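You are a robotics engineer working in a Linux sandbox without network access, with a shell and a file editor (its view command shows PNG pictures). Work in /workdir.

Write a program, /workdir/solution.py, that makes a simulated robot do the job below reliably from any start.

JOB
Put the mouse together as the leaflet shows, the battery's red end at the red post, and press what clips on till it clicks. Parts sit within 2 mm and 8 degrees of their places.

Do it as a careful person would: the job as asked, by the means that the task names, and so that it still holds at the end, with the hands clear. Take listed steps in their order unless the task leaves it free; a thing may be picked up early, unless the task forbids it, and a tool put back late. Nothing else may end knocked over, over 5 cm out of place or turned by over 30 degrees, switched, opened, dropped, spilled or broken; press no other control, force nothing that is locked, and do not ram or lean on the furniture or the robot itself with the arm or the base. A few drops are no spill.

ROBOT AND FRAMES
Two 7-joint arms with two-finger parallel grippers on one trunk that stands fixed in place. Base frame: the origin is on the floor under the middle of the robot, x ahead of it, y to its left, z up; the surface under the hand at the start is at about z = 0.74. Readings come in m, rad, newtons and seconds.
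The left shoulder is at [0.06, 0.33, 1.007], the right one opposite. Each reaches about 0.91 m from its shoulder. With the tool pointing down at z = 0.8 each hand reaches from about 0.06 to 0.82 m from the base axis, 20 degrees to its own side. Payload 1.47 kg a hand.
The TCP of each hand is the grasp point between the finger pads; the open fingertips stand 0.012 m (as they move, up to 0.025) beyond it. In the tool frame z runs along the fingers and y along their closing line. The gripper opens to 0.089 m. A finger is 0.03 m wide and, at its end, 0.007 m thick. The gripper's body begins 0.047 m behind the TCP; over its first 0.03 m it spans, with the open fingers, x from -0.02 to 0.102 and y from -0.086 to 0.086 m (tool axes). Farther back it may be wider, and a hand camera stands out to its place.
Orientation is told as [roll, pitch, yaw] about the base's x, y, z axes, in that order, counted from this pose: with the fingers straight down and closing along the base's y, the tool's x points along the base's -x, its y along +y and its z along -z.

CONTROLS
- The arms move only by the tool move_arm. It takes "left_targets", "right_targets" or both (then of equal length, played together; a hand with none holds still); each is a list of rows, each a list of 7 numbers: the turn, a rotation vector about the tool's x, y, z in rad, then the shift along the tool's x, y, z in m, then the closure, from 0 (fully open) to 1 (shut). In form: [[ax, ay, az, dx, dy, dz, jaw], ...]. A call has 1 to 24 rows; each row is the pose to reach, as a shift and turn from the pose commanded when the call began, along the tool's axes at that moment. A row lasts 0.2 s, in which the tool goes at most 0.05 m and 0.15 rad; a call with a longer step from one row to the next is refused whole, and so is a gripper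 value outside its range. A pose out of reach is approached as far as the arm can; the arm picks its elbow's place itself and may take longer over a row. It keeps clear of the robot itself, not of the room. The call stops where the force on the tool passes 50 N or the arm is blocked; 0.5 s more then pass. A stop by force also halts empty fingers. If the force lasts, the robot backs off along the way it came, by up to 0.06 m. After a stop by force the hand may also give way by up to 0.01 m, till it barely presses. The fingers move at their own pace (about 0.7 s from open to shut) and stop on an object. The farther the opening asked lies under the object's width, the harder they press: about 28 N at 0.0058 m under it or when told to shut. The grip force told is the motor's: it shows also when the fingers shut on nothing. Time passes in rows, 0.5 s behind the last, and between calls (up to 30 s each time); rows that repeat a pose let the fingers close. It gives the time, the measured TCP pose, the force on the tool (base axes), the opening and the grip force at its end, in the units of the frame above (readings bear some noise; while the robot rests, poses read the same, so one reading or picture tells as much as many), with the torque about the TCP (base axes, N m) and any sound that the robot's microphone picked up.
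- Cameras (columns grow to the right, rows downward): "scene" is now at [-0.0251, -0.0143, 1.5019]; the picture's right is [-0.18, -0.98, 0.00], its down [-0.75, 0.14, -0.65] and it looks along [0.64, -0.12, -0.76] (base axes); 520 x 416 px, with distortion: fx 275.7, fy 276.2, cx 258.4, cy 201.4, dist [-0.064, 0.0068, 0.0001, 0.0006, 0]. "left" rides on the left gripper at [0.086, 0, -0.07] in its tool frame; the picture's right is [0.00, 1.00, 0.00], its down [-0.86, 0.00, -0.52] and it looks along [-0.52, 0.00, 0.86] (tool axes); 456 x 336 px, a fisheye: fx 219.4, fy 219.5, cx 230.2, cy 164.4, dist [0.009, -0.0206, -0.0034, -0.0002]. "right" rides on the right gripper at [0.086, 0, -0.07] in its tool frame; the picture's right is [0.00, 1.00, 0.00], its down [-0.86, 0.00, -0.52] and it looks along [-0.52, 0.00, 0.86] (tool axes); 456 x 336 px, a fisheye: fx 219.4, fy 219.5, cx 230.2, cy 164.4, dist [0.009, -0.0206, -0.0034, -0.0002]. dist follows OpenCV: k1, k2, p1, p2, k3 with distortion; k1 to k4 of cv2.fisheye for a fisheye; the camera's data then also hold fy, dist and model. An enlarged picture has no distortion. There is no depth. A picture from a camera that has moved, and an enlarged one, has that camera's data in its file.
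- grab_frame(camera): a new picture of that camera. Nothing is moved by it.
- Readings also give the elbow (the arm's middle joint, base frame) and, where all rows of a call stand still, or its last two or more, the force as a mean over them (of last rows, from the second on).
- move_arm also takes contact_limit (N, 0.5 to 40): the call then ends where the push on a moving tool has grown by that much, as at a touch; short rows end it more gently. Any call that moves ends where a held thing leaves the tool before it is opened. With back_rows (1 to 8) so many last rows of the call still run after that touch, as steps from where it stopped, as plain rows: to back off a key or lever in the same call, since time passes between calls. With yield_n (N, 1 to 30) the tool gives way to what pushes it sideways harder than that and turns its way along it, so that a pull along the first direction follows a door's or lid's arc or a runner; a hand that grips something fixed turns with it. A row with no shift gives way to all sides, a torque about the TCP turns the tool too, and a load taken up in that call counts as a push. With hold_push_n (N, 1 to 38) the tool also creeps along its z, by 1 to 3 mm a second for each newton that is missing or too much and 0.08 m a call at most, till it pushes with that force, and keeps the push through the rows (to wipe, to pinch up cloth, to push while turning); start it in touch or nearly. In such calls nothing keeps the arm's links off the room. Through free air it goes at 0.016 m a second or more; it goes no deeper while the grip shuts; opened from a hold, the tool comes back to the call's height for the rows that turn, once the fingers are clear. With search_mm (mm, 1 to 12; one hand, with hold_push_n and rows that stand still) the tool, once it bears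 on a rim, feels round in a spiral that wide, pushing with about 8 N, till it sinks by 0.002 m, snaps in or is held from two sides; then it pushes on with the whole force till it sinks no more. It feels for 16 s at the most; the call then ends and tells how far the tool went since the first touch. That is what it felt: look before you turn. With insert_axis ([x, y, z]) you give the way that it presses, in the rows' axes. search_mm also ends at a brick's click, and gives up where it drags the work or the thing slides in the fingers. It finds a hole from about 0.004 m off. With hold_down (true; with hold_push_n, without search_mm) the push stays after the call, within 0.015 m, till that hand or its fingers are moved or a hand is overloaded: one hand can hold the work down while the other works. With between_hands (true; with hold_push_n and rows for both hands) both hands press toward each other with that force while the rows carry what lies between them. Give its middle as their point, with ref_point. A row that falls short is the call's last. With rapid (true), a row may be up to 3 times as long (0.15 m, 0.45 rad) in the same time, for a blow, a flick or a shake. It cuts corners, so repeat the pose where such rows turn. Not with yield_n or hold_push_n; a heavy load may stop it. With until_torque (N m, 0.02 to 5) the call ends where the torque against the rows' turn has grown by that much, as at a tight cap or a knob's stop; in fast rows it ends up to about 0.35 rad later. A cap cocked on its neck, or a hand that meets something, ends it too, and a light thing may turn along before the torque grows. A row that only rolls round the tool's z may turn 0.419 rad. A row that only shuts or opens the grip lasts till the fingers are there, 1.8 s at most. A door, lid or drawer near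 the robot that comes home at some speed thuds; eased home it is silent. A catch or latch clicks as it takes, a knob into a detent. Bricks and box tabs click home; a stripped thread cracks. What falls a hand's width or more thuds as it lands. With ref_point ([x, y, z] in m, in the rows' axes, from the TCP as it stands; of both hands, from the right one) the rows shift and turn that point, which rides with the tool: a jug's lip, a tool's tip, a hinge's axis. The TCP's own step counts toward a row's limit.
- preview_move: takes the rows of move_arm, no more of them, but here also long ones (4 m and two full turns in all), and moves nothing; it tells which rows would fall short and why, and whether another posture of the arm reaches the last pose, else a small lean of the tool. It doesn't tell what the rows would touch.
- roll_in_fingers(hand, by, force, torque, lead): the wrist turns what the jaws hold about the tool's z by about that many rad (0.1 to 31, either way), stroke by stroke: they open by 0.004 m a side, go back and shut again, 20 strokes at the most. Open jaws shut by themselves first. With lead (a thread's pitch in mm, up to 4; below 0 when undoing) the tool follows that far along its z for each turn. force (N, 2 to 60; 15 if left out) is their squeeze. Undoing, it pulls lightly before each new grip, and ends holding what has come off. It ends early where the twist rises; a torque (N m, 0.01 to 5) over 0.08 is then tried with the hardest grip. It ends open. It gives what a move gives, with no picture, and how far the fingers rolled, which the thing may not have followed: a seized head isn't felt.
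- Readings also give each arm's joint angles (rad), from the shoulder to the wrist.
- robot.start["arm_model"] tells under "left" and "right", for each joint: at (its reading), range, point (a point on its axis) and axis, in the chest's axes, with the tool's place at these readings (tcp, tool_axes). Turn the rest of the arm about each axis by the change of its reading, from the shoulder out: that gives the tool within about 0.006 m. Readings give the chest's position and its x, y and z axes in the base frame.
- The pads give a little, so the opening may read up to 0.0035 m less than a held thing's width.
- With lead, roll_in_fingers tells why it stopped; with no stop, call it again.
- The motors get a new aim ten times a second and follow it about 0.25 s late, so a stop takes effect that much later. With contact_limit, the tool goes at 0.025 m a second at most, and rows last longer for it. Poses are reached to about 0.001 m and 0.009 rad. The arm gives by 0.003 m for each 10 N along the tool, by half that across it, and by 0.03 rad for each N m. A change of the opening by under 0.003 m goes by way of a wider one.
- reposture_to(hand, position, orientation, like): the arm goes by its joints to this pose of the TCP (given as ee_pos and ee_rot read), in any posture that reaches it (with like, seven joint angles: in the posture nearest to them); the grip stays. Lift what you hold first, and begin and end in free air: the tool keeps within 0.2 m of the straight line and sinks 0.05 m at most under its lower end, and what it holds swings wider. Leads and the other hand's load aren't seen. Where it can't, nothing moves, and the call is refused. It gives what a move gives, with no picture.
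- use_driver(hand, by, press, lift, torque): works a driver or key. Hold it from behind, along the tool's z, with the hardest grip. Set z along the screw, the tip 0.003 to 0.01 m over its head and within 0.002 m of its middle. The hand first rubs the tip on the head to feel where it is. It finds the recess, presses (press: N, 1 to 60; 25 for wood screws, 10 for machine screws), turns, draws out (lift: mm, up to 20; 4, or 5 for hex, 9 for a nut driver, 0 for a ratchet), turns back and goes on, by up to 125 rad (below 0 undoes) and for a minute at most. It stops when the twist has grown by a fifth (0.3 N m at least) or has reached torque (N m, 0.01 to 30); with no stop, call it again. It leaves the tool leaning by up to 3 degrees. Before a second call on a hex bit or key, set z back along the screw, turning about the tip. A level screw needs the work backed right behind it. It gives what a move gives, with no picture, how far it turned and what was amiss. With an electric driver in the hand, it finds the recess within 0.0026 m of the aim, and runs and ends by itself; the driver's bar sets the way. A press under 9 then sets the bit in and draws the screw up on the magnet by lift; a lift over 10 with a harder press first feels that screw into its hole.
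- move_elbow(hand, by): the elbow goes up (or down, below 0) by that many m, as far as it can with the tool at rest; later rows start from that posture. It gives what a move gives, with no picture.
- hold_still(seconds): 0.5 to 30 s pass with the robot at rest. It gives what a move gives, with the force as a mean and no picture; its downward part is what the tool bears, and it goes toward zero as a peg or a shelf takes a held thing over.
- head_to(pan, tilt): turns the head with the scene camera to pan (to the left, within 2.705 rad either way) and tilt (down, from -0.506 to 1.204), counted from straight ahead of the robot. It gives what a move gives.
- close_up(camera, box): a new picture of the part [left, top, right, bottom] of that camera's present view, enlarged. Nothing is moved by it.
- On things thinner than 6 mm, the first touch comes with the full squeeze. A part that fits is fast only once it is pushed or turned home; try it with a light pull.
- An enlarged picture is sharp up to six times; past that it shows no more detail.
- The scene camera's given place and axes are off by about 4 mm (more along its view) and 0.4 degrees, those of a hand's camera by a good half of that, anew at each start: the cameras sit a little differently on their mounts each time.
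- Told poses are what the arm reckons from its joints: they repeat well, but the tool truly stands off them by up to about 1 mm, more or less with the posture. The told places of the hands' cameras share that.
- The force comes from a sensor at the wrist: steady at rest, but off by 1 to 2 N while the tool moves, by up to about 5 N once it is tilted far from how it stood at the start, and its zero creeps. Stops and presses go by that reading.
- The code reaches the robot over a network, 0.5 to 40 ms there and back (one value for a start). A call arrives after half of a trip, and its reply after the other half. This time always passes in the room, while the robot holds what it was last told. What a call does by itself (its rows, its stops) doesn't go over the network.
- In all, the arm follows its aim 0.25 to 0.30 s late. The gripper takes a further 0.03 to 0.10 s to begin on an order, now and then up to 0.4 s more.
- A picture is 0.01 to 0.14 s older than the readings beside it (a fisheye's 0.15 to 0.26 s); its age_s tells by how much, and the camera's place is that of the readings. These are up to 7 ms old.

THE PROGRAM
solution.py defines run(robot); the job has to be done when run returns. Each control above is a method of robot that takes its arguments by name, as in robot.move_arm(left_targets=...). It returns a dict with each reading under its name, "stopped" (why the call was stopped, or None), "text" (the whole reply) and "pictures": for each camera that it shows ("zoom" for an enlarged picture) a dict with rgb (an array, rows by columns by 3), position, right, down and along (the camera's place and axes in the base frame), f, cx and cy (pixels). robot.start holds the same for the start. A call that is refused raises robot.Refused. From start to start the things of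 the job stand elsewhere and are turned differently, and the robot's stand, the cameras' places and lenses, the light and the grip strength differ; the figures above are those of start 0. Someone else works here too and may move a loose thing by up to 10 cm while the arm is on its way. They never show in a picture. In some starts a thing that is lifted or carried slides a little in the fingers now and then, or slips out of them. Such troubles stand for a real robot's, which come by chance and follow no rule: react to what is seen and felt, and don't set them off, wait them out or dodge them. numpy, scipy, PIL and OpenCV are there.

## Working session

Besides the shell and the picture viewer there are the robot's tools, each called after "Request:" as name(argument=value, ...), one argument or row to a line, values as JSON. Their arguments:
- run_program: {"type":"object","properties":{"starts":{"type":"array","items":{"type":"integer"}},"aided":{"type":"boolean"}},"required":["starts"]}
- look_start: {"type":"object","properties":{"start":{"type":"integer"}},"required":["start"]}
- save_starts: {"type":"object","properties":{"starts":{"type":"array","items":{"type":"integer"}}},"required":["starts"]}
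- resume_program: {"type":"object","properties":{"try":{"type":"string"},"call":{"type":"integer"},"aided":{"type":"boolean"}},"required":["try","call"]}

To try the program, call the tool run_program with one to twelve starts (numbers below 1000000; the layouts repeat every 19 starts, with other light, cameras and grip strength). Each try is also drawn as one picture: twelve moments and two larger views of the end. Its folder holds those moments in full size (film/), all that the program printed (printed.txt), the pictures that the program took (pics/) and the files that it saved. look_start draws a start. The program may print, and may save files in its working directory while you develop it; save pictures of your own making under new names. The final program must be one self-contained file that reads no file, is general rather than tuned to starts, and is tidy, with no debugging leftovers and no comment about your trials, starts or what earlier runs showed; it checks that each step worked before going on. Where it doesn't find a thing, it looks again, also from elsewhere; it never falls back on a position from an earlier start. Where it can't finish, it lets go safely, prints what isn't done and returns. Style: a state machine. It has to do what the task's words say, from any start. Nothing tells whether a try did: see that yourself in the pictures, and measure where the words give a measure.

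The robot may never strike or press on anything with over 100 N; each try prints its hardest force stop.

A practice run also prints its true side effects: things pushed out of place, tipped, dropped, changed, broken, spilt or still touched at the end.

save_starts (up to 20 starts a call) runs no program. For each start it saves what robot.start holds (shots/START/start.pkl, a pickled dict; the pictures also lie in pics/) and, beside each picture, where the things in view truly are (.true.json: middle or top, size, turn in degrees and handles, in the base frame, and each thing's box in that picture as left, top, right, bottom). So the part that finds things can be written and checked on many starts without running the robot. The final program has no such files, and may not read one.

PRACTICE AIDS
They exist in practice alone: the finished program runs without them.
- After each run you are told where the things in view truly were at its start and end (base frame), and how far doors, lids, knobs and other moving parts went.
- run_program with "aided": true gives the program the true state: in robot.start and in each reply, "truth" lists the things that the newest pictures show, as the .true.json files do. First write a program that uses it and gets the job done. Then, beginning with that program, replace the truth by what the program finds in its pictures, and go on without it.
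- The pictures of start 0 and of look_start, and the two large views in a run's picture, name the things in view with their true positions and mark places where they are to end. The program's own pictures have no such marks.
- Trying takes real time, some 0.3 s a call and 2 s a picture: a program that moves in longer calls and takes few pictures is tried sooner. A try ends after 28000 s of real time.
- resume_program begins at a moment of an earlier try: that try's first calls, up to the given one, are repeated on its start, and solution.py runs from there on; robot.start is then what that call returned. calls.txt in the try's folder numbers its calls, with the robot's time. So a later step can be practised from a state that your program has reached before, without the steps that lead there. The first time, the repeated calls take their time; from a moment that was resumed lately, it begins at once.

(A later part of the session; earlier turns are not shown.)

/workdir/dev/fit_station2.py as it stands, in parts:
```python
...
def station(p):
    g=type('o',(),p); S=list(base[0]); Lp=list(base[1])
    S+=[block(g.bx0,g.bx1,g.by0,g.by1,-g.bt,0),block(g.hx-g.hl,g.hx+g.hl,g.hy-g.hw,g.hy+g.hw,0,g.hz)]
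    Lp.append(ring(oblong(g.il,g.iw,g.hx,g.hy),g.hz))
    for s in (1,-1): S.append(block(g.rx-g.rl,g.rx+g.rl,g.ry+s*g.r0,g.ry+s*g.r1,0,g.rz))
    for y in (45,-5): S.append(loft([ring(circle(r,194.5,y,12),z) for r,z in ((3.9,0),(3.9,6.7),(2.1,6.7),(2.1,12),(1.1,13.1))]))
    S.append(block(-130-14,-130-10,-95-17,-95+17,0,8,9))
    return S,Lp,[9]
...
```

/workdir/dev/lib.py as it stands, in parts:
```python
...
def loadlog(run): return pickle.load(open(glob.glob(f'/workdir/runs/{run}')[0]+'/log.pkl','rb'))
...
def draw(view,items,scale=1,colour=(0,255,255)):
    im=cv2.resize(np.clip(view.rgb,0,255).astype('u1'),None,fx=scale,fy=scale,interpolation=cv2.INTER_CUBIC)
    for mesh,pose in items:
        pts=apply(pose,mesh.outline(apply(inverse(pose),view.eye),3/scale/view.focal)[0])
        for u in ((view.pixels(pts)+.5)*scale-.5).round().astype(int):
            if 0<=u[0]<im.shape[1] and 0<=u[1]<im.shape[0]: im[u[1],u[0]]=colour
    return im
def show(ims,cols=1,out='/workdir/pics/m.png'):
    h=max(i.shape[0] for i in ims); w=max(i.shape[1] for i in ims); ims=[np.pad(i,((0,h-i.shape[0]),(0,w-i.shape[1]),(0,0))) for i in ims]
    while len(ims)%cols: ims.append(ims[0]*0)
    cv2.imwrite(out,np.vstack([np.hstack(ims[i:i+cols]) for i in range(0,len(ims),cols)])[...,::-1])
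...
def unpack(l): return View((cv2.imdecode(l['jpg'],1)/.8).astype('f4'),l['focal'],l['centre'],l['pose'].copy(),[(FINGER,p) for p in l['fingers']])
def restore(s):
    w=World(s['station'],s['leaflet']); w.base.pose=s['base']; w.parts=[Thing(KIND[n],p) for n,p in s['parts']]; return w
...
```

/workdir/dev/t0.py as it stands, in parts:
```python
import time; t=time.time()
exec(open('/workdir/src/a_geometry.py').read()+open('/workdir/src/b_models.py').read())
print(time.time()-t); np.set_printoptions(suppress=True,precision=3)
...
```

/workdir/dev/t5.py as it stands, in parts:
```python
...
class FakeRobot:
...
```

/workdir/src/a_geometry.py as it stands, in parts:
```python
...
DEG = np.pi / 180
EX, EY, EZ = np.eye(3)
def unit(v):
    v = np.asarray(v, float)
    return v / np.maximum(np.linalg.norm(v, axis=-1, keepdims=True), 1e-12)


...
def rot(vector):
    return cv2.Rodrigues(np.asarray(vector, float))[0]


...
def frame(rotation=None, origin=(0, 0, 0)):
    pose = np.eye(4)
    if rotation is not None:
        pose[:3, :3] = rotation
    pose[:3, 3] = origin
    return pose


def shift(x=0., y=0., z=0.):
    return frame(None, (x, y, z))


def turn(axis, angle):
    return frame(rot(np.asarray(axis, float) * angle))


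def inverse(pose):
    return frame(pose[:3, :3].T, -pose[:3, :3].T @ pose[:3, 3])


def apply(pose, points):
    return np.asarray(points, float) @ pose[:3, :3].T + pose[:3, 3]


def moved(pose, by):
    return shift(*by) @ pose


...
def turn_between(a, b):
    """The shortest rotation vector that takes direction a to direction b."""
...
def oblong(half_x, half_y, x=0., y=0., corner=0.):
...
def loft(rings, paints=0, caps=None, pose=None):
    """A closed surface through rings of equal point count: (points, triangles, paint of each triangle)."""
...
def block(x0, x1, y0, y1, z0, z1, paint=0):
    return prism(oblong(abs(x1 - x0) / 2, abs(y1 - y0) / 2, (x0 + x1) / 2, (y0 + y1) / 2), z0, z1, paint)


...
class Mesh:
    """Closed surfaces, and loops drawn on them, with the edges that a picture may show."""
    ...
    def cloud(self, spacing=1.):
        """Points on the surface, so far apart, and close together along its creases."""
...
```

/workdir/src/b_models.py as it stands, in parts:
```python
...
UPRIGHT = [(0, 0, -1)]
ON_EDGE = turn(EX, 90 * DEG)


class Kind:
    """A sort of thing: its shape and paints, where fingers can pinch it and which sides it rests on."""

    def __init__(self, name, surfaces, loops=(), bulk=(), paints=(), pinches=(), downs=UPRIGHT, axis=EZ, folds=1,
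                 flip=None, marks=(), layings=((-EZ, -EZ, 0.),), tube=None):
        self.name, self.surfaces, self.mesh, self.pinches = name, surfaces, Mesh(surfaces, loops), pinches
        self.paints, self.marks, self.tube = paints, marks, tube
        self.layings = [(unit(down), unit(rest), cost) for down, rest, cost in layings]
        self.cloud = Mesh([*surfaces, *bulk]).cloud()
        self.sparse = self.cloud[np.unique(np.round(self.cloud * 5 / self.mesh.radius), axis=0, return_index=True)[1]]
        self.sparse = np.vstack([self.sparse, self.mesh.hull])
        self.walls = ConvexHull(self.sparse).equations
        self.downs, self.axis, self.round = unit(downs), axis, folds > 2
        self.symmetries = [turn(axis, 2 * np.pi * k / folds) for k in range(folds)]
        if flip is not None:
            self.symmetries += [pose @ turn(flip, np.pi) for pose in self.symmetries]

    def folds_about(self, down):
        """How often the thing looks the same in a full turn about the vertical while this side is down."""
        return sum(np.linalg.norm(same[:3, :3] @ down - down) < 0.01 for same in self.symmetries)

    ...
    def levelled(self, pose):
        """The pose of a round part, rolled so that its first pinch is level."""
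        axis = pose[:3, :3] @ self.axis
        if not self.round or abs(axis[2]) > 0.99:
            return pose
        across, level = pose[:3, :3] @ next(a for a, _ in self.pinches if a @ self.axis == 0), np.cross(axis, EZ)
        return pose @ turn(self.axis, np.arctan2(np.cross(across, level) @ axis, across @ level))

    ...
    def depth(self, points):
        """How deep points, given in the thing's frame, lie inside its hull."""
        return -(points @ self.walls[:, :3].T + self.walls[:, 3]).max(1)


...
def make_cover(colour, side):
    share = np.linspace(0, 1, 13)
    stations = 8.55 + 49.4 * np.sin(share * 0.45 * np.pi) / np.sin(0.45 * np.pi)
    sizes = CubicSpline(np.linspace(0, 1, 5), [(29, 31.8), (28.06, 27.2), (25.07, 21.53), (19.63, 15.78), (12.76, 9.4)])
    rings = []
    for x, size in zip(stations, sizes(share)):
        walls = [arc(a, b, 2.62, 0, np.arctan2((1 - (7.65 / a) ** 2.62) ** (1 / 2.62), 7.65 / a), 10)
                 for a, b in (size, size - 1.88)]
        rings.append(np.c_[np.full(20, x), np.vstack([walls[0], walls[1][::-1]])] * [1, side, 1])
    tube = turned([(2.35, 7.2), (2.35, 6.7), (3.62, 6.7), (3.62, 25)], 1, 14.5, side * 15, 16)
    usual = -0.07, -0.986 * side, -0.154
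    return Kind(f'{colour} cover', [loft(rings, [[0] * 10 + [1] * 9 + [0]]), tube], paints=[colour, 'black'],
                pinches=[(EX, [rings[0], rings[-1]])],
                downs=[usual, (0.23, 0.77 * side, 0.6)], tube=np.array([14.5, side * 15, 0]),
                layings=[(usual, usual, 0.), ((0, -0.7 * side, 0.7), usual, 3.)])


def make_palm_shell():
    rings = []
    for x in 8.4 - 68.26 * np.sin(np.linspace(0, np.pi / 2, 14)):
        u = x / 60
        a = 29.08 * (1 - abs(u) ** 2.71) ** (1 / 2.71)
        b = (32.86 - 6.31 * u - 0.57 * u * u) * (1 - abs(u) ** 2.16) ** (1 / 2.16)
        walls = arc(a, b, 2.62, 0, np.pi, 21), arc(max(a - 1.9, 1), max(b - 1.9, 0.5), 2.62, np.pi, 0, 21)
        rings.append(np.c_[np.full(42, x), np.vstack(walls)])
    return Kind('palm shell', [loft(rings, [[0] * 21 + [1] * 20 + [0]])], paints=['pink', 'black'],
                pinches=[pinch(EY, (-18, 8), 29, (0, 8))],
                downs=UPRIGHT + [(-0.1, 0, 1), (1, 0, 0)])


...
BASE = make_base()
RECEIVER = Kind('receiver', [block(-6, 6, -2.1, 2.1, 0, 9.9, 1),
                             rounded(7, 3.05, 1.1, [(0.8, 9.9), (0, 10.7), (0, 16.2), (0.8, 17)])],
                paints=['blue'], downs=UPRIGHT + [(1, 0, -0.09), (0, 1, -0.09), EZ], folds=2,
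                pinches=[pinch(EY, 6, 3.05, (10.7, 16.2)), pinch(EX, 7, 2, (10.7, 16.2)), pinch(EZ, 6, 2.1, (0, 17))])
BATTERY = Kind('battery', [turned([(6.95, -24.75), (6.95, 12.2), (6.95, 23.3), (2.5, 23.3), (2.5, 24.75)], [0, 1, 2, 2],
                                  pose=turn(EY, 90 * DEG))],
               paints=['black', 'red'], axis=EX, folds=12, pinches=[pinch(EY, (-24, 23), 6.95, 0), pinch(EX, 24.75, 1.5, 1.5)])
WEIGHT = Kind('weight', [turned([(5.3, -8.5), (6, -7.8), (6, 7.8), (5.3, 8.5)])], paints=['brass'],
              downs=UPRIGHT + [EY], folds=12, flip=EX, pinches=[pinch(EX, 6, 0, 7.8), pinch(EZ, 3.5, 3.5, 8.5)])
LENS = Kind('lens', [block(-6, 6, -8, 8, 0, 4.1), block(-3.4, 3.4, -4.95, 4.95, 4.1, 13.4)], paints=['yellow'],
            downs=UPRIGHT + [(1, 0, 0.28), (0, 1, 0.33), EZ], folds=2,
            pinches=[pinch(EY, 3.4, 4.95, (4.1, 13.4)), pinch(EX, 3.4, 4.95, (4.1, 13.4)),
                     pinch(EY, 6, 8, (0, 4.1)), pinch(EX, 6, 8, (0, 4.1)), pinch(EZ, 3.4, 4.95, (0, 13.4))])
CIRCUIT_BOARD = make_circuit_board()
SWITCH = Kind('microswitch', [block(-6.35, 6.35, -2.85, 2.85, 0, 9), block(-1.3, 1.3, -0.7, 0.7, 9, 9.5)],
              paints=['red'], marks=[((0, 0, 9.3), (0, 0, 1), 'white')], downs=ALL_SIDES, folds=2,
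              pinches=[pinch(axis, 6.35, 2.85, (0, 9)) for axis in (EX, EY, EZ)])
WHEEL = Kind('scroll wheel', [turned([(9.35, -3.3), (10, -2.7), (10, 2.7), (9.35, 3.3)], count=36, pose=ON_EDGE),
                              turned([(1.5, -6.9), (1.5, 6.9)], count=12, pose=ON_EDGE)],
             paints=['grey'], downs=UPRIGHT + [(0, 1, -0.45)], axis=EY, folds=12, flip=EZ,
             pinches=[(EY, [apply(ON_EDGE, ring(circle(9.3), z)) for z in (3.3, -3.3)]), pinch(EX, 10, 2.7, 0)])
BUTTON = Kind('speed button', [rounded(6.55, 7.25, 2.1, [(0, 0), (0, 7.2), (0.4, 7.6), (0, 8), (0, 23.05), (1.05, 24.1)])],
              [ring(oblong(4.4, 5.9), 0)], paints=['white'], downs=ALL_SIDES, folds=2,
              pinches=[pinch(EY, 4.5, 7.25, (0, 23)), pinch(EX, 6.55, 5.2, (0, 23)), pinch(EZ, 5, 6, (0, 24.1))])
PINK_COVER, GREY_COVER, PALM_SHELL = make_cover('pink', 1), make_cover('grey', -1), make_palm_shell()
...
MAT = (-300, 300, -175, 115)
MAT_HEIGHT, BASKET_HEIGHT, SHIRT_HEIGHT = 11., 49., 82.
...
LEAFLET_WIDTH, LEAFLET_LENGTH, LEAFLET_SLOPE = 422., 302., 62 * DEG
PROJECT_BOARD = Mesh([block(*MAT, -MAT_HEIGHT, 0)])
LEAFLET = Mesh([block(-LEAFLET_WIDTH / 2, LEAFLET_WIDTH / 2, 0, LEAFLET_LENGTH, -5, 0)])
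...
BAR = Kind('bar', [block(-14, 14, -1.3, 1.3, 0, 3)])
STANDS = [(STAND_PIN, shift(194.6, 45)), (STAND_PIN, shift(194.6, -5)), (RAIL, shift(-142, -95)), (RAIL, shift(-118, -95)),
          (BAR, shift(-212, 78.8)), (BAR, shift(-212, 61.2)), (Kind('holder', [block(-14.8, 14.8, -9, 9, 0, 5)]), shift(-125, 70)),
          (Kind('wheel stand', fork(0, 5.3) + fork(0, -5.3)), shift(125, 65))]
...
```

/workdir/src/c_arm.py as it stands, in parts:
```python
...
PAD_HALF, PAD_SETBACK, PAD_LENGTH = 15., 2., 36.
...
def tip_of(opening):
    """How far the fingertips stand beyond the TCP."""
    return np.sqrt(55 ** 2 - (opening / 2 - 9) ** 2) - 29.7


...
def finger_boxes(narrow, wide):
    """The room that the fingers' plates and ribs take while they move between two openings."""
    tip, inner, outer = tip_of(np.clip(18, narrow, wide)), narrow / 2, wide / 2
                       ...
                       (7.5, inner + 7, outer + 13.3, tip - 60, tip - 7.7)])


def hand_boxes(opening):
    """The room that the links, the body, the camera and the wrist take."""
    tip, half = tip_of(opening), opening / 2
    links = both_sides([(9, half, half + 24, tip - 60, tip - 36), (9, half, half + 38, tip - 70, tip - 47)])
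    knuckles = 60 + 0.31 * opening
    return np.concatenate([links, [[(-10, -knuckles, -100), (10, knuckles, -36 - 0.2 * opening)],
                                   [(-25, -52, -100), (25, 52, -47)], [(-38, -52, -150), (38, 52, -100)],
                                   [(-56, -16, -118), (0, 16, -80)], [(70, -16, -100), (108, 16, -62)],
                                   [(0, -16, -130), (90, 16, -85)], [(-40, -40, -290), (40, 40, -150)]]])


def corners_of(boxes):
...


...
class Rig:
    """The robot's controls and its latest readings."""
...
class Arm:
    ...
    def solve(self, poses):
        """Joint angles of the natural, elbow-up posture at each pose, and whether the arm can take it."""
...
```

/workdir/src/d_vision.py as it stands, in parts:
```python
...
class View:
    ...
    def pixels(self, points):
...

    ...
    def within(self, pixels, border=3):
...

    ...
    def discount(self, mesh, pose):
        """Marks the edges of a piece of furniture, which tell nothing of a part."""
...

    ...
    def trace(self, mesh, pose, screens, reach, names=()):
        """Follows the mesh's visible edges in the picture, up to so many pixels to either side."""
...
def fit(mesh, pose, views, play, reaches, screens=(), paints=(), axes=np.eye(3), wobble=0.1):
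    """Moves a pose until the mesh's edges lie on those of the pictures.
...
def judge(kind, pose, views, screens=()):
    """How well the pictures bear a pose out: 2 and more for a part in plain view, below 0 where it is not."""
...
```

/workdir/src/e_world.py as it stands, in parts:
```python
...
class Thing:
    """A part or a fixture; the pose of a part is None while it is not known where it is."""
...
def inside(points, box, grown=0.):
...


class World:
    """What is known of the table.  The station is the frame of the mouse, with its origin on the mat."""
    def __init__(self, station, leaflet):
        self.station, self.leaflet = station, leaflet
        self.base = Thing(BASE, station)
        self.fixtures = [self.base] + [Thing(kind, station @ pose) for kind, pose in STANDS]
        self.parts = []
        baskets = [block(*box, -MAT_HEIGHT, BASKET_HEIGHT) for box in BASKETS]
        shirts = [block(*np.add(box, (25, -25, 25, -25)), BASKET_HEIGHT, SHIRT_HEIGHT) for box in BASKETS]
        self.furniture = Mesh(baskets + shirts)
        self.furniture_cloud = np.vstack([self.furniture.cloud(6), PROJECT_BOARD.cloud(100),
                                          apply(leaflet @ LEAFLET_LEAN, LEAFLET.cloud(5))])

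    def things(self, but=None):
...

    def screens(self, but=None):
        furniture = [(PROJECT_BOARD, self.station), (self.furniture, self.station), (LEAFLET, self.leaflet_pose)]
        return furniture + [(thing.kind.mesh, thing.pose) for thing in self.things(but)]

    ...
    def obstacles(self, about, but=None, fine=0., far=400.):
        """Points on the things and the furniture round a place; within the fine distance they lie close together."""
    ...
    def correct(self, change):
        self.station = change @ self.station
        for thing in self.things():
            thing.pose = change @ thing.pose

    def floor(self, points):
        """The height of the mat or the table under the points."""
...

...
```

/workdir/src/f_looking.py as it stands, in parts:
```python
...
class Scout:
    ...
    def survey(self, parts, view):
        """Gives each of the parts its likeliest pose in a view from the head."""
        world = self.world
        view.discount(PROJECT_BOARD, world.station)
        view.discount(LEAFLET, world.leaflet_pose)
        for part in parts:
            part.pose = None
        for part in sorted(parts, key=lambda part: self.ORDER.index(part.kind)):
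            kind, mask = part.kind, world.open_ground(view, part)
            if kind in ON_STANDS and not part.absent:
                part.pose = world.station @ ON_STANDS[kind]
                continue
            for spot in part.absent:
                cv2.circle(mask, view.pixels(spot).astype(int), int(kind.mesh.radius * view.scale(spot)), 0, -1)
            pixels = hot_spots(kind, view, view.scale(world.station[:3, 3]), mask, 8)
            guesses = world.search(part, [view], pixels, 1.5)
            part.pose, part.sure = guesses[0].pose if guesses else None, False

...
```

```bash
cd /workdir && python - <<'E'
p='/workdir/src/b_models.py'; s=open(p).read()
s=s.replace('''ON_EDGE = turn(EX, 90 * DEG)
''','''ON_EDGE = turn(EX, 90 * DEG)

# A way to set a part down: the side that is down when it is let go and when it has come to rest, and the cost.  So that
# a finger can reach below the part, it may be set at the rim of the mat, with one of its ledges outward, a margin inside.
Laying = collections.namedtuple('Laying', 'down rest cost ledges margin', defaults=(0., (), 1.5))
STANDING = Laying(-EZ, -EZ, ledges=(EX, EY))
''')
s=s.replace("layings=((-EZ, -EZ, 0.),), tube=None):","layings=(STANDING,)):")
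s=s.replace('''        self.paints, self.marks, self.tube = paints, marks, tube
        self.layings = [(unit(down), unit(rest), cost) for down, rest, cost in layings]
''','''        self.paints, self.marks, self.layings = paints, marks, layings
''')
a=s.index("    usual = -0.07"); b=s.index("def make_palm_shell")
s=s[:a]+'''    rear, nose = rings[0][:10], rings[-1]
    aslant = [(rot(EZ * -side * yaw * DEG) @ EX, [rear[side * rear[:, 1] > least], nose]) for yaw, least in ((4, 25), (15, 27.5))]
    on_side, on_tube, on_back, toppling = unit(np.array(
        [(-0.07, -0.986, -0.154), (-0.141, -0.428, -0.893), (0.23, 0.77, 0.6), (0, -0.7, 0.7)]) * [1, side, 1])
    return Kind(f'{colour} cover', [loft(rings, [[0] * 10 + [1] * 9 + [0]]), tube], paints=[colour, 'black'],
                pinches=[(EX, [rings[0], nose]), *aslant], downs=[on_side, on_tube, on_back],
                layings=[Laying(on_side, on_side), Laying(on_tube, on_tube, 0., [-EX], -1.8), Laying(toppling, on_side, 3.)])


'''+s[b:]
s=s.replace("(BAR, shift(-212, 78.8)), (BAR, shift(-212, 61.2))","(BAR, shift(-212, 78.8)), (BAR, shift(-212, 61.2))")
open(p,'w').write(s)
E
python - <<'E'
exec(open('/workdir/dev/lib.py').read())
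L=loadlog('018_start0'); w=restore(L[-1]['world'])
vs=[unpack(L[i]) for i in (33,34,39,40)]
for t in w.fixtures:
    V=[unpack(l) for l in L if 'jpg' in l and l['tag']!='scene' and l['tag']!='cal']; V=[v for v in V if v.within(v.pixels(t.middle),10)]
    if V and t is not w.base:
        q=fit(t.kind.mesh,t.pose,V,(3,3,.3,.001,.001,.02),(25,16,10,6,4,3),w.screens(t)); print(t.kind.name,len(V),(inverse(w.station)@t.pose)[:3,3],(inverse(w.station)@q)[:3,3])
for i,l in enumerate(L):
    if l['tag'].startswith('loc'):
        v=unpack(l); tr=v.trace(PROJECT_BOARD,w.station,w.screens()[1:],3)
        if tr is not None and len(tr.points)>60:
            q=fit(PROJECT_BOARD,w.station,[v],(3,3,.01,1e-4,1e-4,1e-4),(16,10,6,4,3),w.screens()[1:]); print(i,apply(inverse(w.station),tr.points).mean(0),(inverse(w.station)@q)[:3,3])
show([draw(unpack(L[i]),[(PROJECT_BOARD,w.station)]+[(t.kind.mesh,t.pose) for t in w.fixtures]) for i in (14,23,24,33,34,37,39,40)],4)
E
```

```text
stand pin 3 [194.6  -5.    0. ] [195.18  -5.85   0.44]
rail 2 [-142.  -95.    0.] [-142.  -95.    0.]
rail 2 [-118.  -95.    0.] [-118.26  -95.93    0.  ]
bar 2 [-212.    78.8    0. ] [-213.66   77.99    0.41]
bar 1 [-212.    61.2    0. ] [-211.57   60.85    0.  ]
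wheel stand 3 [125.  65.   0.] [125.15  64.64  -0.01]
14 [ 278.61 -137.8    -0.  ] [-1.63 -0.24 -0.  ]
15 [ 270.49 -115.75   -3.6 ] [ 0.1 -1.3  0. ]
24 [  61.15 -175.     -6.25] [-0.    0.21  0.  ]
27 [-43.19 115.    -5.84] [-0.  -0.5 -0. ]
33 [-216.97  115.     -5.79] [-0.    0.27 -0.  ]
36 [-300.    -62.14    0.  ] [ 1.05  0.   -0.  ]
37 [-300.      9.63    0.  ] [ 1.4 -0.  -0. ]
39 [-294.1    87.43   -4.39] [0.93 0.39 0.  ]
40 [-299.61   55.3    -0.54] [ 1.49  0.5  -0.  ]
```

View /workdir/pics/m.png

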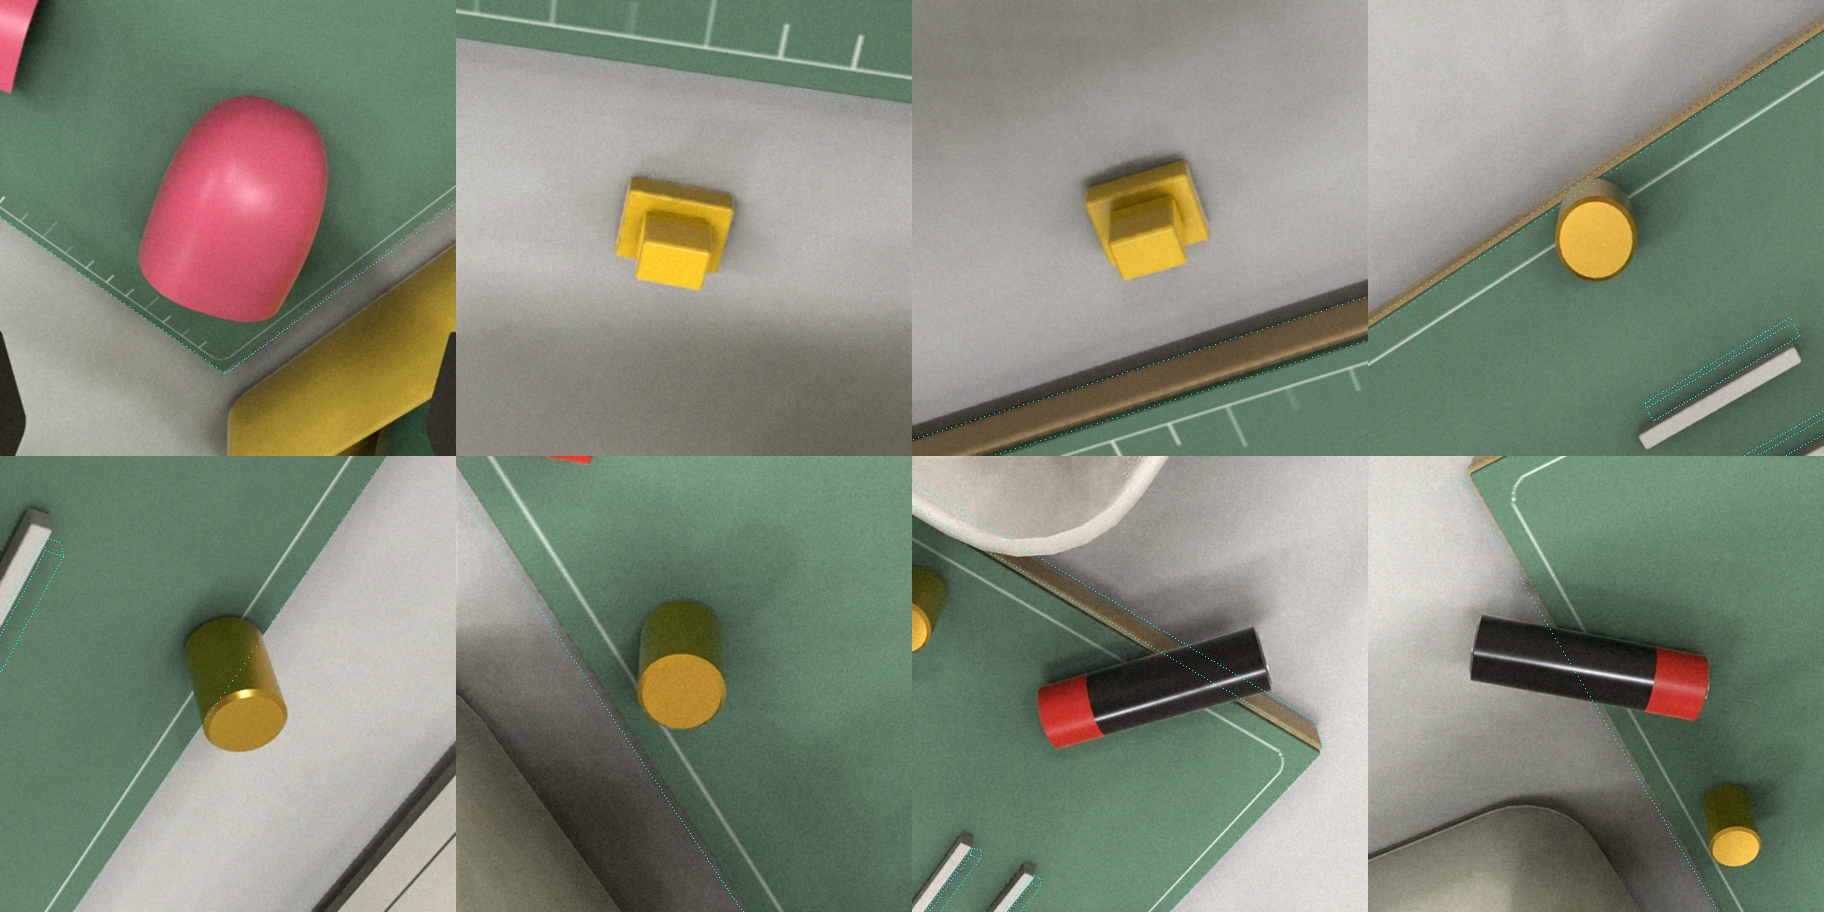

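```bash
cd /workdir && python - <<'E'
exec(open('/workdir/dev/lib.py').read())
L=loadlog('018_start0'); w=restore(L[-1]['world'])
V=[unpack(L[i]) for i in (33,34,39)]
for y in (74.5,57):
    p=w.station@shift(-212,y); q=fit(BAR.mesh,p,V,(3,3,.3,.001,.001,.002),(12,10,6,4,3)); print((inverse(w.station)@q)[:3,3],judge(BAR,q,V).score)
E
cat > src/g_planner.py <<'E'


# ---------------------------------------------------------------- planning the grips

OFFSETS = np.arange(-22., 22.5)  # of the fingers, sideways from the middle of what they pinch
DEPTHS = np.arange(0, 13, 0.5)  # of the fingers, beyond the least that holds
LEAST_OVERLAP = 1.7
# Room kept round the fingers, how far each stands off the part while open, and what it costs to have no more.
MARGINS = ((2.5, 3., 0.), (1.6, 2., 0.3), (1., 1.4, 0.8), (0.6, 1., 1.6), (0.25, 0.7, 3.), (-0.3, 0.5, 6.))
HAND_MARGIN = 4.
TRANSFER_COST = 3.
STEEPEST_LEAN = 65 * DEG

Grip = collections.namedtuple('Grip', 'pose width costs')
Stance = collections.namedtuple('Stance', 'site pose grip costs margins reach')
Transfer = collections.namedtuple('Transfer', 'arm held width source target site gaps cost')


class Site:
    """A place for a part: the poses in which it can be let go there and is taken again, each with a cost.

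    The site is on a support.  A part starts into it at the entry height over its pose at rest.
    """

    def __init__(self, arrivals=(), departures=(), rest=None, support=None, entry=0.):
        self.arrivals, self.departures, self.rest, self.support, self.entry = arrivals, departures, rest, support, entry


def depth_limits(points, boxes, margin):
    """For each offset, how far the boxes can go along z before a point comes within the margin of them."""
    limits = np.full(len(OFFSETS), np.inf)
    x, y, z = points.T
    for low, high in boxes:
        middle, half = (low[0] + high[0]) / 2, (high[0] - low[0]) / 2 + margin
        near = (y > low[1] - margin) & (y < high[1] + margin) & (z < high[2] + margin + DEPTHS[-1])
        near &= np.abs(x - middle) < half + OFFSETS[-1]
        if near.any():
            lowest = np.full(2001, np.inf)
            np.minimum.at(lowest, np.round((x[near] - middle) * 10).astype(int) + 1000, z[near])
            lowest = minimum_filter1d(lowest, 2 * int(half * 10) + 1)
            limits = np.minimum(limits, lowest[(OFFSETS * 10).astype(int) + 1000] - high[2] - margin)
    return limits


@functools.cache
def grips_of(kind):
    """For each way to pinch a part and each direction to come from: what each offset and depth of the fingers costs."""
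    grips, symmetries = [], np.array(kind.symmetries)[:, :3, :3]
    for (axis, faces), angle, side in itertools.product(kind.pinches, np.arange(36) * 10 * DEG, (1, -1)):
        along = rot(axis * angle) @ unit(np.cross(axis, EX if abs(axis[2]) > 0.9 else np.cross(axis, EZ)))
        pose = frame(np.c_[np.cross(side * axis, along), side * axis, along], np.mean([face.mean(0) for face in faces], 0))
        local = [apply(inverse(pose), face) for face in faces]
        width = abs(local[0][:, 1].mean() - local[1][:, 1].mean())
        if any(abs(grip.width - width) < 0.01 and np.abs(symmetries @ grip.pose[:3, :3] - pose[:3, :3]).max((1, 2)).min() < 0.01
               for grip in grips):
            continue
        pad_end = max(face[:, 2].min() for face in local) + LEAST_OVERLAP + DEPTHS
        overlaps = [np.minimum(PAD_HALF - np.abs(face[:, 0] - OFFSETS[:, None, None]),
                               np.minimum(pad_end[:, None] - face[:, 2], face[:, 2] - pad_end[:, None] + PAD_LENGTH))
                    for face in local]
        overlap = np.minimum(*(face.max(2) for face in overlaps))
        covered = np.mean([np.clip(face / 2, 0, 1).mean(2) for face in overlaps], 0)
        costs = 2.5 * np.exp(LEAST_OVERLAP - overlap) + 1.5 * (1 - covered) + 0.02 * np.abs(OFFSETS[:, None])
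        pose = pose @ shift(z=pad_end[0] + PAD_SETBACK - tip_of(width))
        own, boxes = apply(inverse(pose), kind.cloud), hand_boxes(width)
        beside = np.concatenate([finger_boxes(width, width + 6), boxes[:4]])
        limits = np.minimum(depth_limits(own[np.abs(own[:, 1]) > width / 2 + 0.8], beside, 0.7), depth_limits(own, boxes[4:], 3))
        costs[(overlap < LEAST_OVERLAP - 0.01) | (DEPTHS > limits[:, None])] = np.inf
        if np.isfinite(costs).any():
            grips.append(Grip(pose, width, costs))
    return grips


class Planner:
    """Finds the cheapest chain of transfers that brings a part from where it lies to a site."""

    def __init__(self, world, arms):
        self.world, self.arms = world, arms

    def floor_limits(self, tool, corners):
        """For each offset, how far some corners can go along the tool before they are on the mat or the table."""
        corners = apply(tool, corners)
        corners = corners[np.argsort(corners[:, 2])[:40]] + OFFSETS[:, None, None] * tool[:3, 0]
        to_mat = (self.world.station[2, 3] - corners[..., 2:]) / tool[2, 2]
        return ((self.world.floor(corners + to_mat * tool[:3, 2]) - corners[..., 2]) / tool[2, 2]).min(1)

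    def clearance_costs(self, tool, grip, points):
        """What each offset and depth costs among the points, and which of the margins it leaves."""
        costs, margins = np.full(grip.costs.shape, np.inf), np.zeros(grip.costs.shape, int)
        over_floor = (DEPTHS - self.floor_limits(tool, finger_corners(grip.width))[:, None]) * tool[2, 2]
        allowed = np.isfinite(grip.costs) & (over_floor > -0.4)
        if allowed.any():
            local, boxes = apply(inverse(tool), points), hand_boxes(grip.width + 4)
            limits = np.minimum(depth_limits(local, boxes, HAND_MARGIN),
                                self.floor_limits(tool, corners_of(boxes)) + HAND_MARGIN / tool[2, 2])
            allowed &= DEPTHS <= limits[:, None]
            local = local[(np.abs(local) < [42, grip.width / 2 + 20, 45]).all(1)]
            for k, (margin, gap, cost) in enumerate(MARGINS):
                if allowed.any():
                    limits = depth_limits(local, finger_boxes(grip.width - 0.6, grip.width + 2 * gap), margin)
                    free = allowed & (DEPTHS <= limits[:, None])
                    costs[free], margins[free] = cost + 0.7 * np.exp(-over_floor[free] / 0.7), k
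                    allowed &= ~free
        return costs, margins

    def stances(self, part, site, poses):
        """All the ways in which a hand can have a part in one of these poses, given with their costs."""
        kind, grips, options = part.kind, grips_of(part.kind), []
        for (pose, cost), same in itertools.product(poses, kind.symmetries):
            pose = kind.levelled(pose) @ same
            for k, grip in enumerate(grips):
                tool = pose @ grip.pose
                if -tool[2, 2] > np.cos(STEEPEST_LEAN) and tool[2, 0] > -0.68 and abs(tool[2, 1]) < 0.55:
                    options.append((pose, cost, k, tool))
        if not options:
            return []
        reach = np.transpose([self.reach_costs(arm, [tool @ shift(z=4) for *_, tool in options]) for arm in self.arms])
        points = self.world.obstacles(apply(poses[0][0], kind.mesh.centre), part, kind.mesh.radius + 42, 330)
        found = []
        for (pose, cost, k, tool), arm_costs in zip(options, reach):
            if np.isfinite(arm_costs).any():
                costs, margins = self.clearance_costs(tool, grips[k], points)
                if np.isfinite(costs).any():
                    lean = np.arccos(min(-tool[2, 2], 1)) / (40 * DEG)
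                    found.append(Stance(site, pose, k, costs + cost + 0.6 * lean ** 2 + 3 * abs(tool[2, 1]), margins, arm_costs))
        return found

    @staticmethod
    def reach_costs(arm, poses):
        joints, reached = arm.solve(poses)
        slack = np.array([arm.slack(pose) for pose in poses])
        strain = 1.5 * np.exp(-np.maximum(slack, 0) / 15) + 0.03 * joints[:, 6] ** 2 + 0.2 * joints[:, 4] ** 2
        return np.where(reached & (slack > 5), strain, np.inf)

    def cheapest(self, kind, departures, arrivals, onward):
        """For each site that a part leaves, its cheapest transfers, where going on from a site costs so much."""
        grips, ends, found = grips_of(kind), collections.defaultdict(list), collections.defaultdict(list)
        for stance in arrivals:
            if stance.site in onward:
                ends[stance.grip].append(stance)
        for k, stances in ends.items():
            for a, arm in enumerate(self.arms):
                totals = np.array([stance.costs + stance.reach[a] + onward[stance.site] for stance in stances])
                which, least = totals.argmin(0), totals.min(0) + grips[k].costs + TRANSFER_COST
                for start in departures.get(k, ()):
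                    costs = least + start.costs + start.reach[a]
                    cell = np.unravel_index(costs.argmin(), costs.shape)
                    if np.isfinite(costs[cell]):
                        end = stances[which[cell]]
                        found[start.site].append(Transfer(
                            arm, grips[k].pose @ shift(OFFSETS[cell[0]], 0, DEPTHS[cell[1]]), grips[k].width, start.pose,
                            end.pose, end.site, [MARGINS[stance.margins[cell]][1] for stance in (start, end)], costs[cell]))
        return {site: sorted(transfers, key=lambda transfer: transfer.cost) for site, transfers in found.items()}

    def transfers(self, part, goals):
        """The first transfers of the chains that take a part to one of the goals, the cheapest chain first."""
        kind, here = part.kind, Site()
        departures, onward = collections.defaultdict(list), {goal: 0. for goal in goals}
        for stance in self.stances(part, here, [(part.pose, 0.)]):
            departures[stance.grip].append(stance)
        if not departures:
            return []
        arrivals = [stance for goal in goals for stance in self.stances(part, goal, goal.arrivals)]
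        found = self.cheapest(kind, departures, arrivals, onward)
        least = min(((stance.costs + grips_of(kind)[stance.grip].costs).min() + stance.reach.min() for stance in arrivals), default=0)
        for rounds, sites in enumerate((self.open_sites, self.rim_sites), 2):
            if here in found and found[here][0].cost < least + rounds * (TRANSFER_COST + 1.5):
                break
            for site in sites(part):
                stances = self.stances(part, site, site.arrivals)
                arrivals += stances
                for stance in self.stances(part, site, site.departures) if site.departures else stances:
                    departures[stance.grip].append(stance)
            for _ in range(5):
                found = self.cheapest(kind, departures, arrivals, onward)
                onward.update({site: transfers[0].cost for site, transfers in found.items() if site is not here})
        return found.get(here, [])

    def clear_spots(self, part, rows, count):
        """Free places on the mat, on some rows along it, that are handy for both arms."""
        world = self.world
        grid = apply(world.station, list(itertools.product(np.arange(-240, 241, 10), rows, [0])))
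        free = cKDTree(np.vstack([apply(thing.pose, thing.kind.sparse) for thing in world.things(part)])).query(grid)[0]
        merit = np.minimum(free, part.kind.mesh.radius + 45) - 0.15 * np.max(
            [np.linalg.norm(grid - arm.shoulder, axis=1) for arm in self.arms], 0)
        spots = []
        for _ in range(count):
            spots.append(grid[merit.argmax()])
            merit[np.linalg.norm(grid - spots[-1], axis=1) < 100] = -np.inf
        return spots

    def on_mat(self, kind, spot, down, yaw):
        attitude = self.world.station[:3, :3] @ rot(EZ * yaw) @ rot(turn_between(down, -EZ))
        middle = spot - ((kind.mesh.hull - kind.mesh.centre) @ attitude[2]).min() * EZ
        return frame(attitude, middle - attitude @ kind.mesh.centre)

    def fits(self, part, pose):
        """Whether a part in this pose keeps clear of the other things."""
        points = np.vstack([apply(thing.pose, thing.kind.sparse) for thing in self.world.things(part)])
        return part.kind.depth(apply(inverse(pose), points[np.linalg.norm(points - pose[:3, 3], axis=1) < 90])).max(initial=-9) < -4

    def open_sites(self, part):
        """Sites within the mat at which a part can be set down to be taken again."""
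        kind = part.kind
        for spot, laying in itertools.product(self.clear_spots(part, np.arange(-135, 61, 10), 2), kind.layings):
            for yaw in np.arange(12 // kind.folds_about(laying.down)) * 30 * DEG:
                pose, rest = (self.on_mat(kind, spot, side, yaw) for side in (laying.down, laying.rest))
                if self.fits(part, pose):
                    yield Site([(pose, laying.cost)], [(rest, 0.)] if laying.cost else (), rest)

    def rim_sites(self, part):
        """Such sites at the mat's near rim."""
        kind, world = part.kind, self.world
        for spot, laying in itertools.product(self.clear_spots(part, [MAT[2] + 5], 3), kind.layings):
            for ledge in laying.ledges:
                rim = np.cross(laying.down, ledge)
                along = rot(turn_between(laying.down, -EZ)) @ rim
                pose = self.on_mat(kind, spot, laying.down, -np.arctan2(along[1], along[0]))
                points = apply(inverse(world.station) @ pose, kind.mesh.hull)
                pose = moved(pose, (MAT[2] + laying.margin - points[points[:, 2] < 1, 1].min()) * world.station[:3, 1])
                if self.fits(part, pose):
                    yield Site([(moved(pose, lift * EZ), 0.5 + 0.7 * lift) for lift in (0, 1, 2)], [(pose, 0.)], pose, world.board)
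E
cat > src/h_steps.py <<'E'


# ---------------------------------------------------------------- the job

class Step:
    """One part to go in.

    The seat is given in the frame of the base, or of the part that it goes on.  The part starts into its seat at the
    entry height, and it may be let go up to the drop above it.
    """

    def __init__(self, kind, seat, entry, drop=0., on=None, press=None):
        self.part, self.seat, self.entry, self.drop, self.on, self.press = Thing(kind), seat, entry, drop, on, press

    def site(self, world):
        support = self.on.part if self.on else world.base
        seat = support.pose @ self.seat
        return Site([(moved(seat, lift * EZ), 0.5 * lift) for lift in np.arange(0, self.drop + 0.1)], (), seat, support, self.entry)


def leaflet_steps():
    lens = Step(LENS, shift(17, 0, 4), 5)
    board = Step(CIRCUIT_BOARD, shift(29.1, 0, 9), 10)
    return [Step(RECEIVER, shift(-29, 14, 4), 5), Step(BATTERY, shift(-21.5, 0, 11), 12, drop=4),
            *(Step(WEIGHT, shift(-5, side * 17, 12.5), 5) for side in (1, -1)), lens, board,
            *(Step(SWITCH, shift(3.95, side * 13.03, 1.6), 3, on=board) for side in (1, -1)),
            Step(WHEEL, shift(10, 0, 13), 5, drop=1, on=board), Step(BUTTON, shift(0, 0, 6.6), 7, on=lens),
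            Step(PINK_COVER, shift(z=4), 8.5, drop=3), Step(GREY_COVER, shift(z=4), 8.5, drop=3),
            Step(PALM_SHELL, shift(z=4), 5)]
E
python - <<'E'
p='/workdir/src/c_arm.py'; s=open(p).read()
s=s.replace('''def hand_boxes(opening):''','''def finger_corners(opening):
    """The points of the fingers that touch a floor first."""
    plate = oblong(15.7, 20, y=-20, corner=3.3)[:10]
    layers = [(plate, 2.1), (plate, 7.1), (oblong(14.3, 0, y=-1.5)[:2], 0), (oblong(7.5, 0, y=-7.7)[:2], 13.3)]
    return np.array([(x, side * (opening / 2 + y), tip_of(opening) + z) for outline, y in layers for x, z in outline for side in (1, -1)])


def hand_boxes(opening):''')
open(p,'w').write(s)
p='/workdir/src/e_world.py'; s=open(p).read()
s=s.replace("        self.base = Thing(BASE, station)\n","        self.base, self.board = Thing(BASE, station), Thing(PROJECT_BOARD, station)\n")
s=s.replace("PROJECT_BOARD.cloud(100)","PROJECT_BOARD.mesh.cloud(100)").replace("[(PROJECT_BOARD, self.station)","[(PROJECT_BOARD.mesh, self.board.pose)")
s=s.replace("        for thing in self.things():\n            thing.pose = change","        for thing in [self.board, *self.things()]:\n            thing.pose = change")
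open(p,'w').write(s)
p='/workdir/src/f_looking.py'; s=open(p).read()
s=s.replace("discount(PROJECT_BOARD, ","discount(PROJECT_BOARD.mesh, ")
open(p,'w').write(s)
p='/workdir/src/b_models.py'; s=open(p).read()
s=s.replace("PROJECT_BOARD = Mesh([block(*MAT, -MAT_HEIGHT, 0)])","PROJECT_BOARD = Kind('project board', [block(*MAT, -MAT_HEIGHT, 0)], spacing=100)")
s=s.replace("layings=(STANDING,)):","layings=(STANDING,), spacing=1.):").replace("Mesh([*surfaces, *bulk]).cloud()","Mesh([*surfaces, *bulk]).cloud(spacing)")
s=s.replace("(BAR, shift(-212, 78.8)), (BAR, shift(-212, 61.2))","(BAR, shift(-212, 74.7)), (BAR, shift(-212, 57.3))")
open(p,'w').write(s)
p='/workdir/src/e_world.py'; s=open(p).read()
s=s.replace("PROJECT_BOARD.mesh.cloud(100)","PROJECT_BOARD.cloud")
open(p,'w').write(s)
E
sed -i 's/discount(PROJECT_BOARD,/discount(PROJECT_BOARD.mesh,/' dev/t2.py dev/t5.py
cat > dev/t7.py <<'E'
# offline planner check on located poses:  t7.py RUN [steps]
exec(open('/workdir/dev/t5.py').read().split("if __name__")[0])
def say(t,w,goal):
    a,b=t.source@t.held,t.target@t.held; d=-t.target[2,:3]
    return '%s>%s c%.1f w%.1f lean %.0f/%.0f gaps %s lift %.0f'%(t.arm.side[0],'SEAT' if t.site is goal else ('rim' if t.site.support else 'mat')+str(np.round(d,1)),t.cost,t.width,np.arccos(min(1,-a[2,2]))/DEG,np.arccos(min(1,-b[2,2]))/DEG,t.gaps,t.target[2,3]-t.site.rest[2,3])
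def load(run):
    s=int(run.split('start')[1]); S=loadlog(run)[-1]['world']; w=World(S['station'],S['leaflet']); steps=leaflet_steps(); w.parts=[x.part for x in steps]
    for p,(_,q) in zip(w.parts,S['parts']): p.pose=q
    return s,w,steps
if __name__=='__main__':
  only=[int(a) for a in sys.argv[1:] if a.isdigit()]
  for run in [a for a in sys.argv[1:] if 'start' in a]:
    s,w,steps=load(run); rig=Rig(FakeRobot(s)); pl=Planner(w,rig.arms)
    for i,step in enumerate(steps):
        t0=time.time(); out=[]; goal=step.site(w)
        for n in range(5 if not only or i in only else 0):
            ts=pl.transfers(step.part,[goal])
            if not ts: out.append('NO PLAN'); break
            out.append(say(ts[0],w,goal)); step.part.pose=ts[0].site.rest
            if ts[0].site is goal: break
        step.part.pose=goal.rest
        if out: print(s,i,step.part.kind.name[:10].ljust(10),'%.0fs'%(time.time()-t0),' | '.join(out),flush=True)
E
python dev/t7.py 018_start0
```

```text
[-213.54   75.29    0.21] 0.7985427877525986
[-211.66   57.55   -0.05] 0.26764497800347303
0 0 receiver   0s l>SEAT c4.0 w14.0 lean 10/10 gaps [3.0, 3.0] lift 0
0 1 battery    3s r>SEAT c10.9 w13.9 lean 40/40 gaps [3.0, 1.4] lift 4
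0 2 weight     1s l>SEAT c5.1 w12.0 lean 20/20 gaps [3.0, 2.0] lift 0
0 3 weight     1s l>SEAT c5.1 w12.0 lean 10/10 gaps [3.0, 2.0] lift 0
0 4 lens       1s r>SEAT c7.5 w9.9 lean 0/0 gaps [3.0, 1.0] lift 0
0 5 circuit bo 1s r>SEAT c4.8 w13.7 lean 20/20 gaps [3.0, 3.0] lift 0
0 6 microswitc 1s l>SEAT c8.0 w12.7 lean 20/20 gaps [3.0, 1.4] lift 0
0 7 microswitc 0s r>SEAT c9.0 w5.7 lean 30/30 gaps [3.0, 1.4] lift 0
0 8 scroll whe 1s r>SEAT c6.6 w6.6 lean 0/0 gaps [2.0, 2.0] lift 0
0 9 speed butt 1s r>SEAT c4.1 w14.5 lean 0/0 gaps [3.0, 3.0] lift 0
0 10 pink cover 23s r>mat[-0.1 -1.  -0.2] c31.6 w50.5 lean 9/9 gaps [3.0, 3.0] lift 0 | r>rim[-0.1 -0.4 -0.9] c24.7 w52.4 lean 62/7 gaps [3.0, 2.0] lift 2 | r>SEAT c12.5 w52.4 lean 27/0 gaps [1.4, 0.7] lift 3
0 11 grey cover 24s r>mat[-0.1  1.  -0.2] c31.1 w50.5 lean 9/9 gaps [3.0, 3.0] lift 0 | r>rim[-0.1  0.4 -0.9] c24.5 w52.4 lean 62/7 gaps [3.0, 2.0] lift 2 | r>SEAT c12.4 w52.4 lean 27/0 gaps [1.4, 0.7] lift 3
0 12 palm shell 1s r>SEAT c4.9 w58.0 lean 1/0 gaps [3.0, 2.0] lift 0
```

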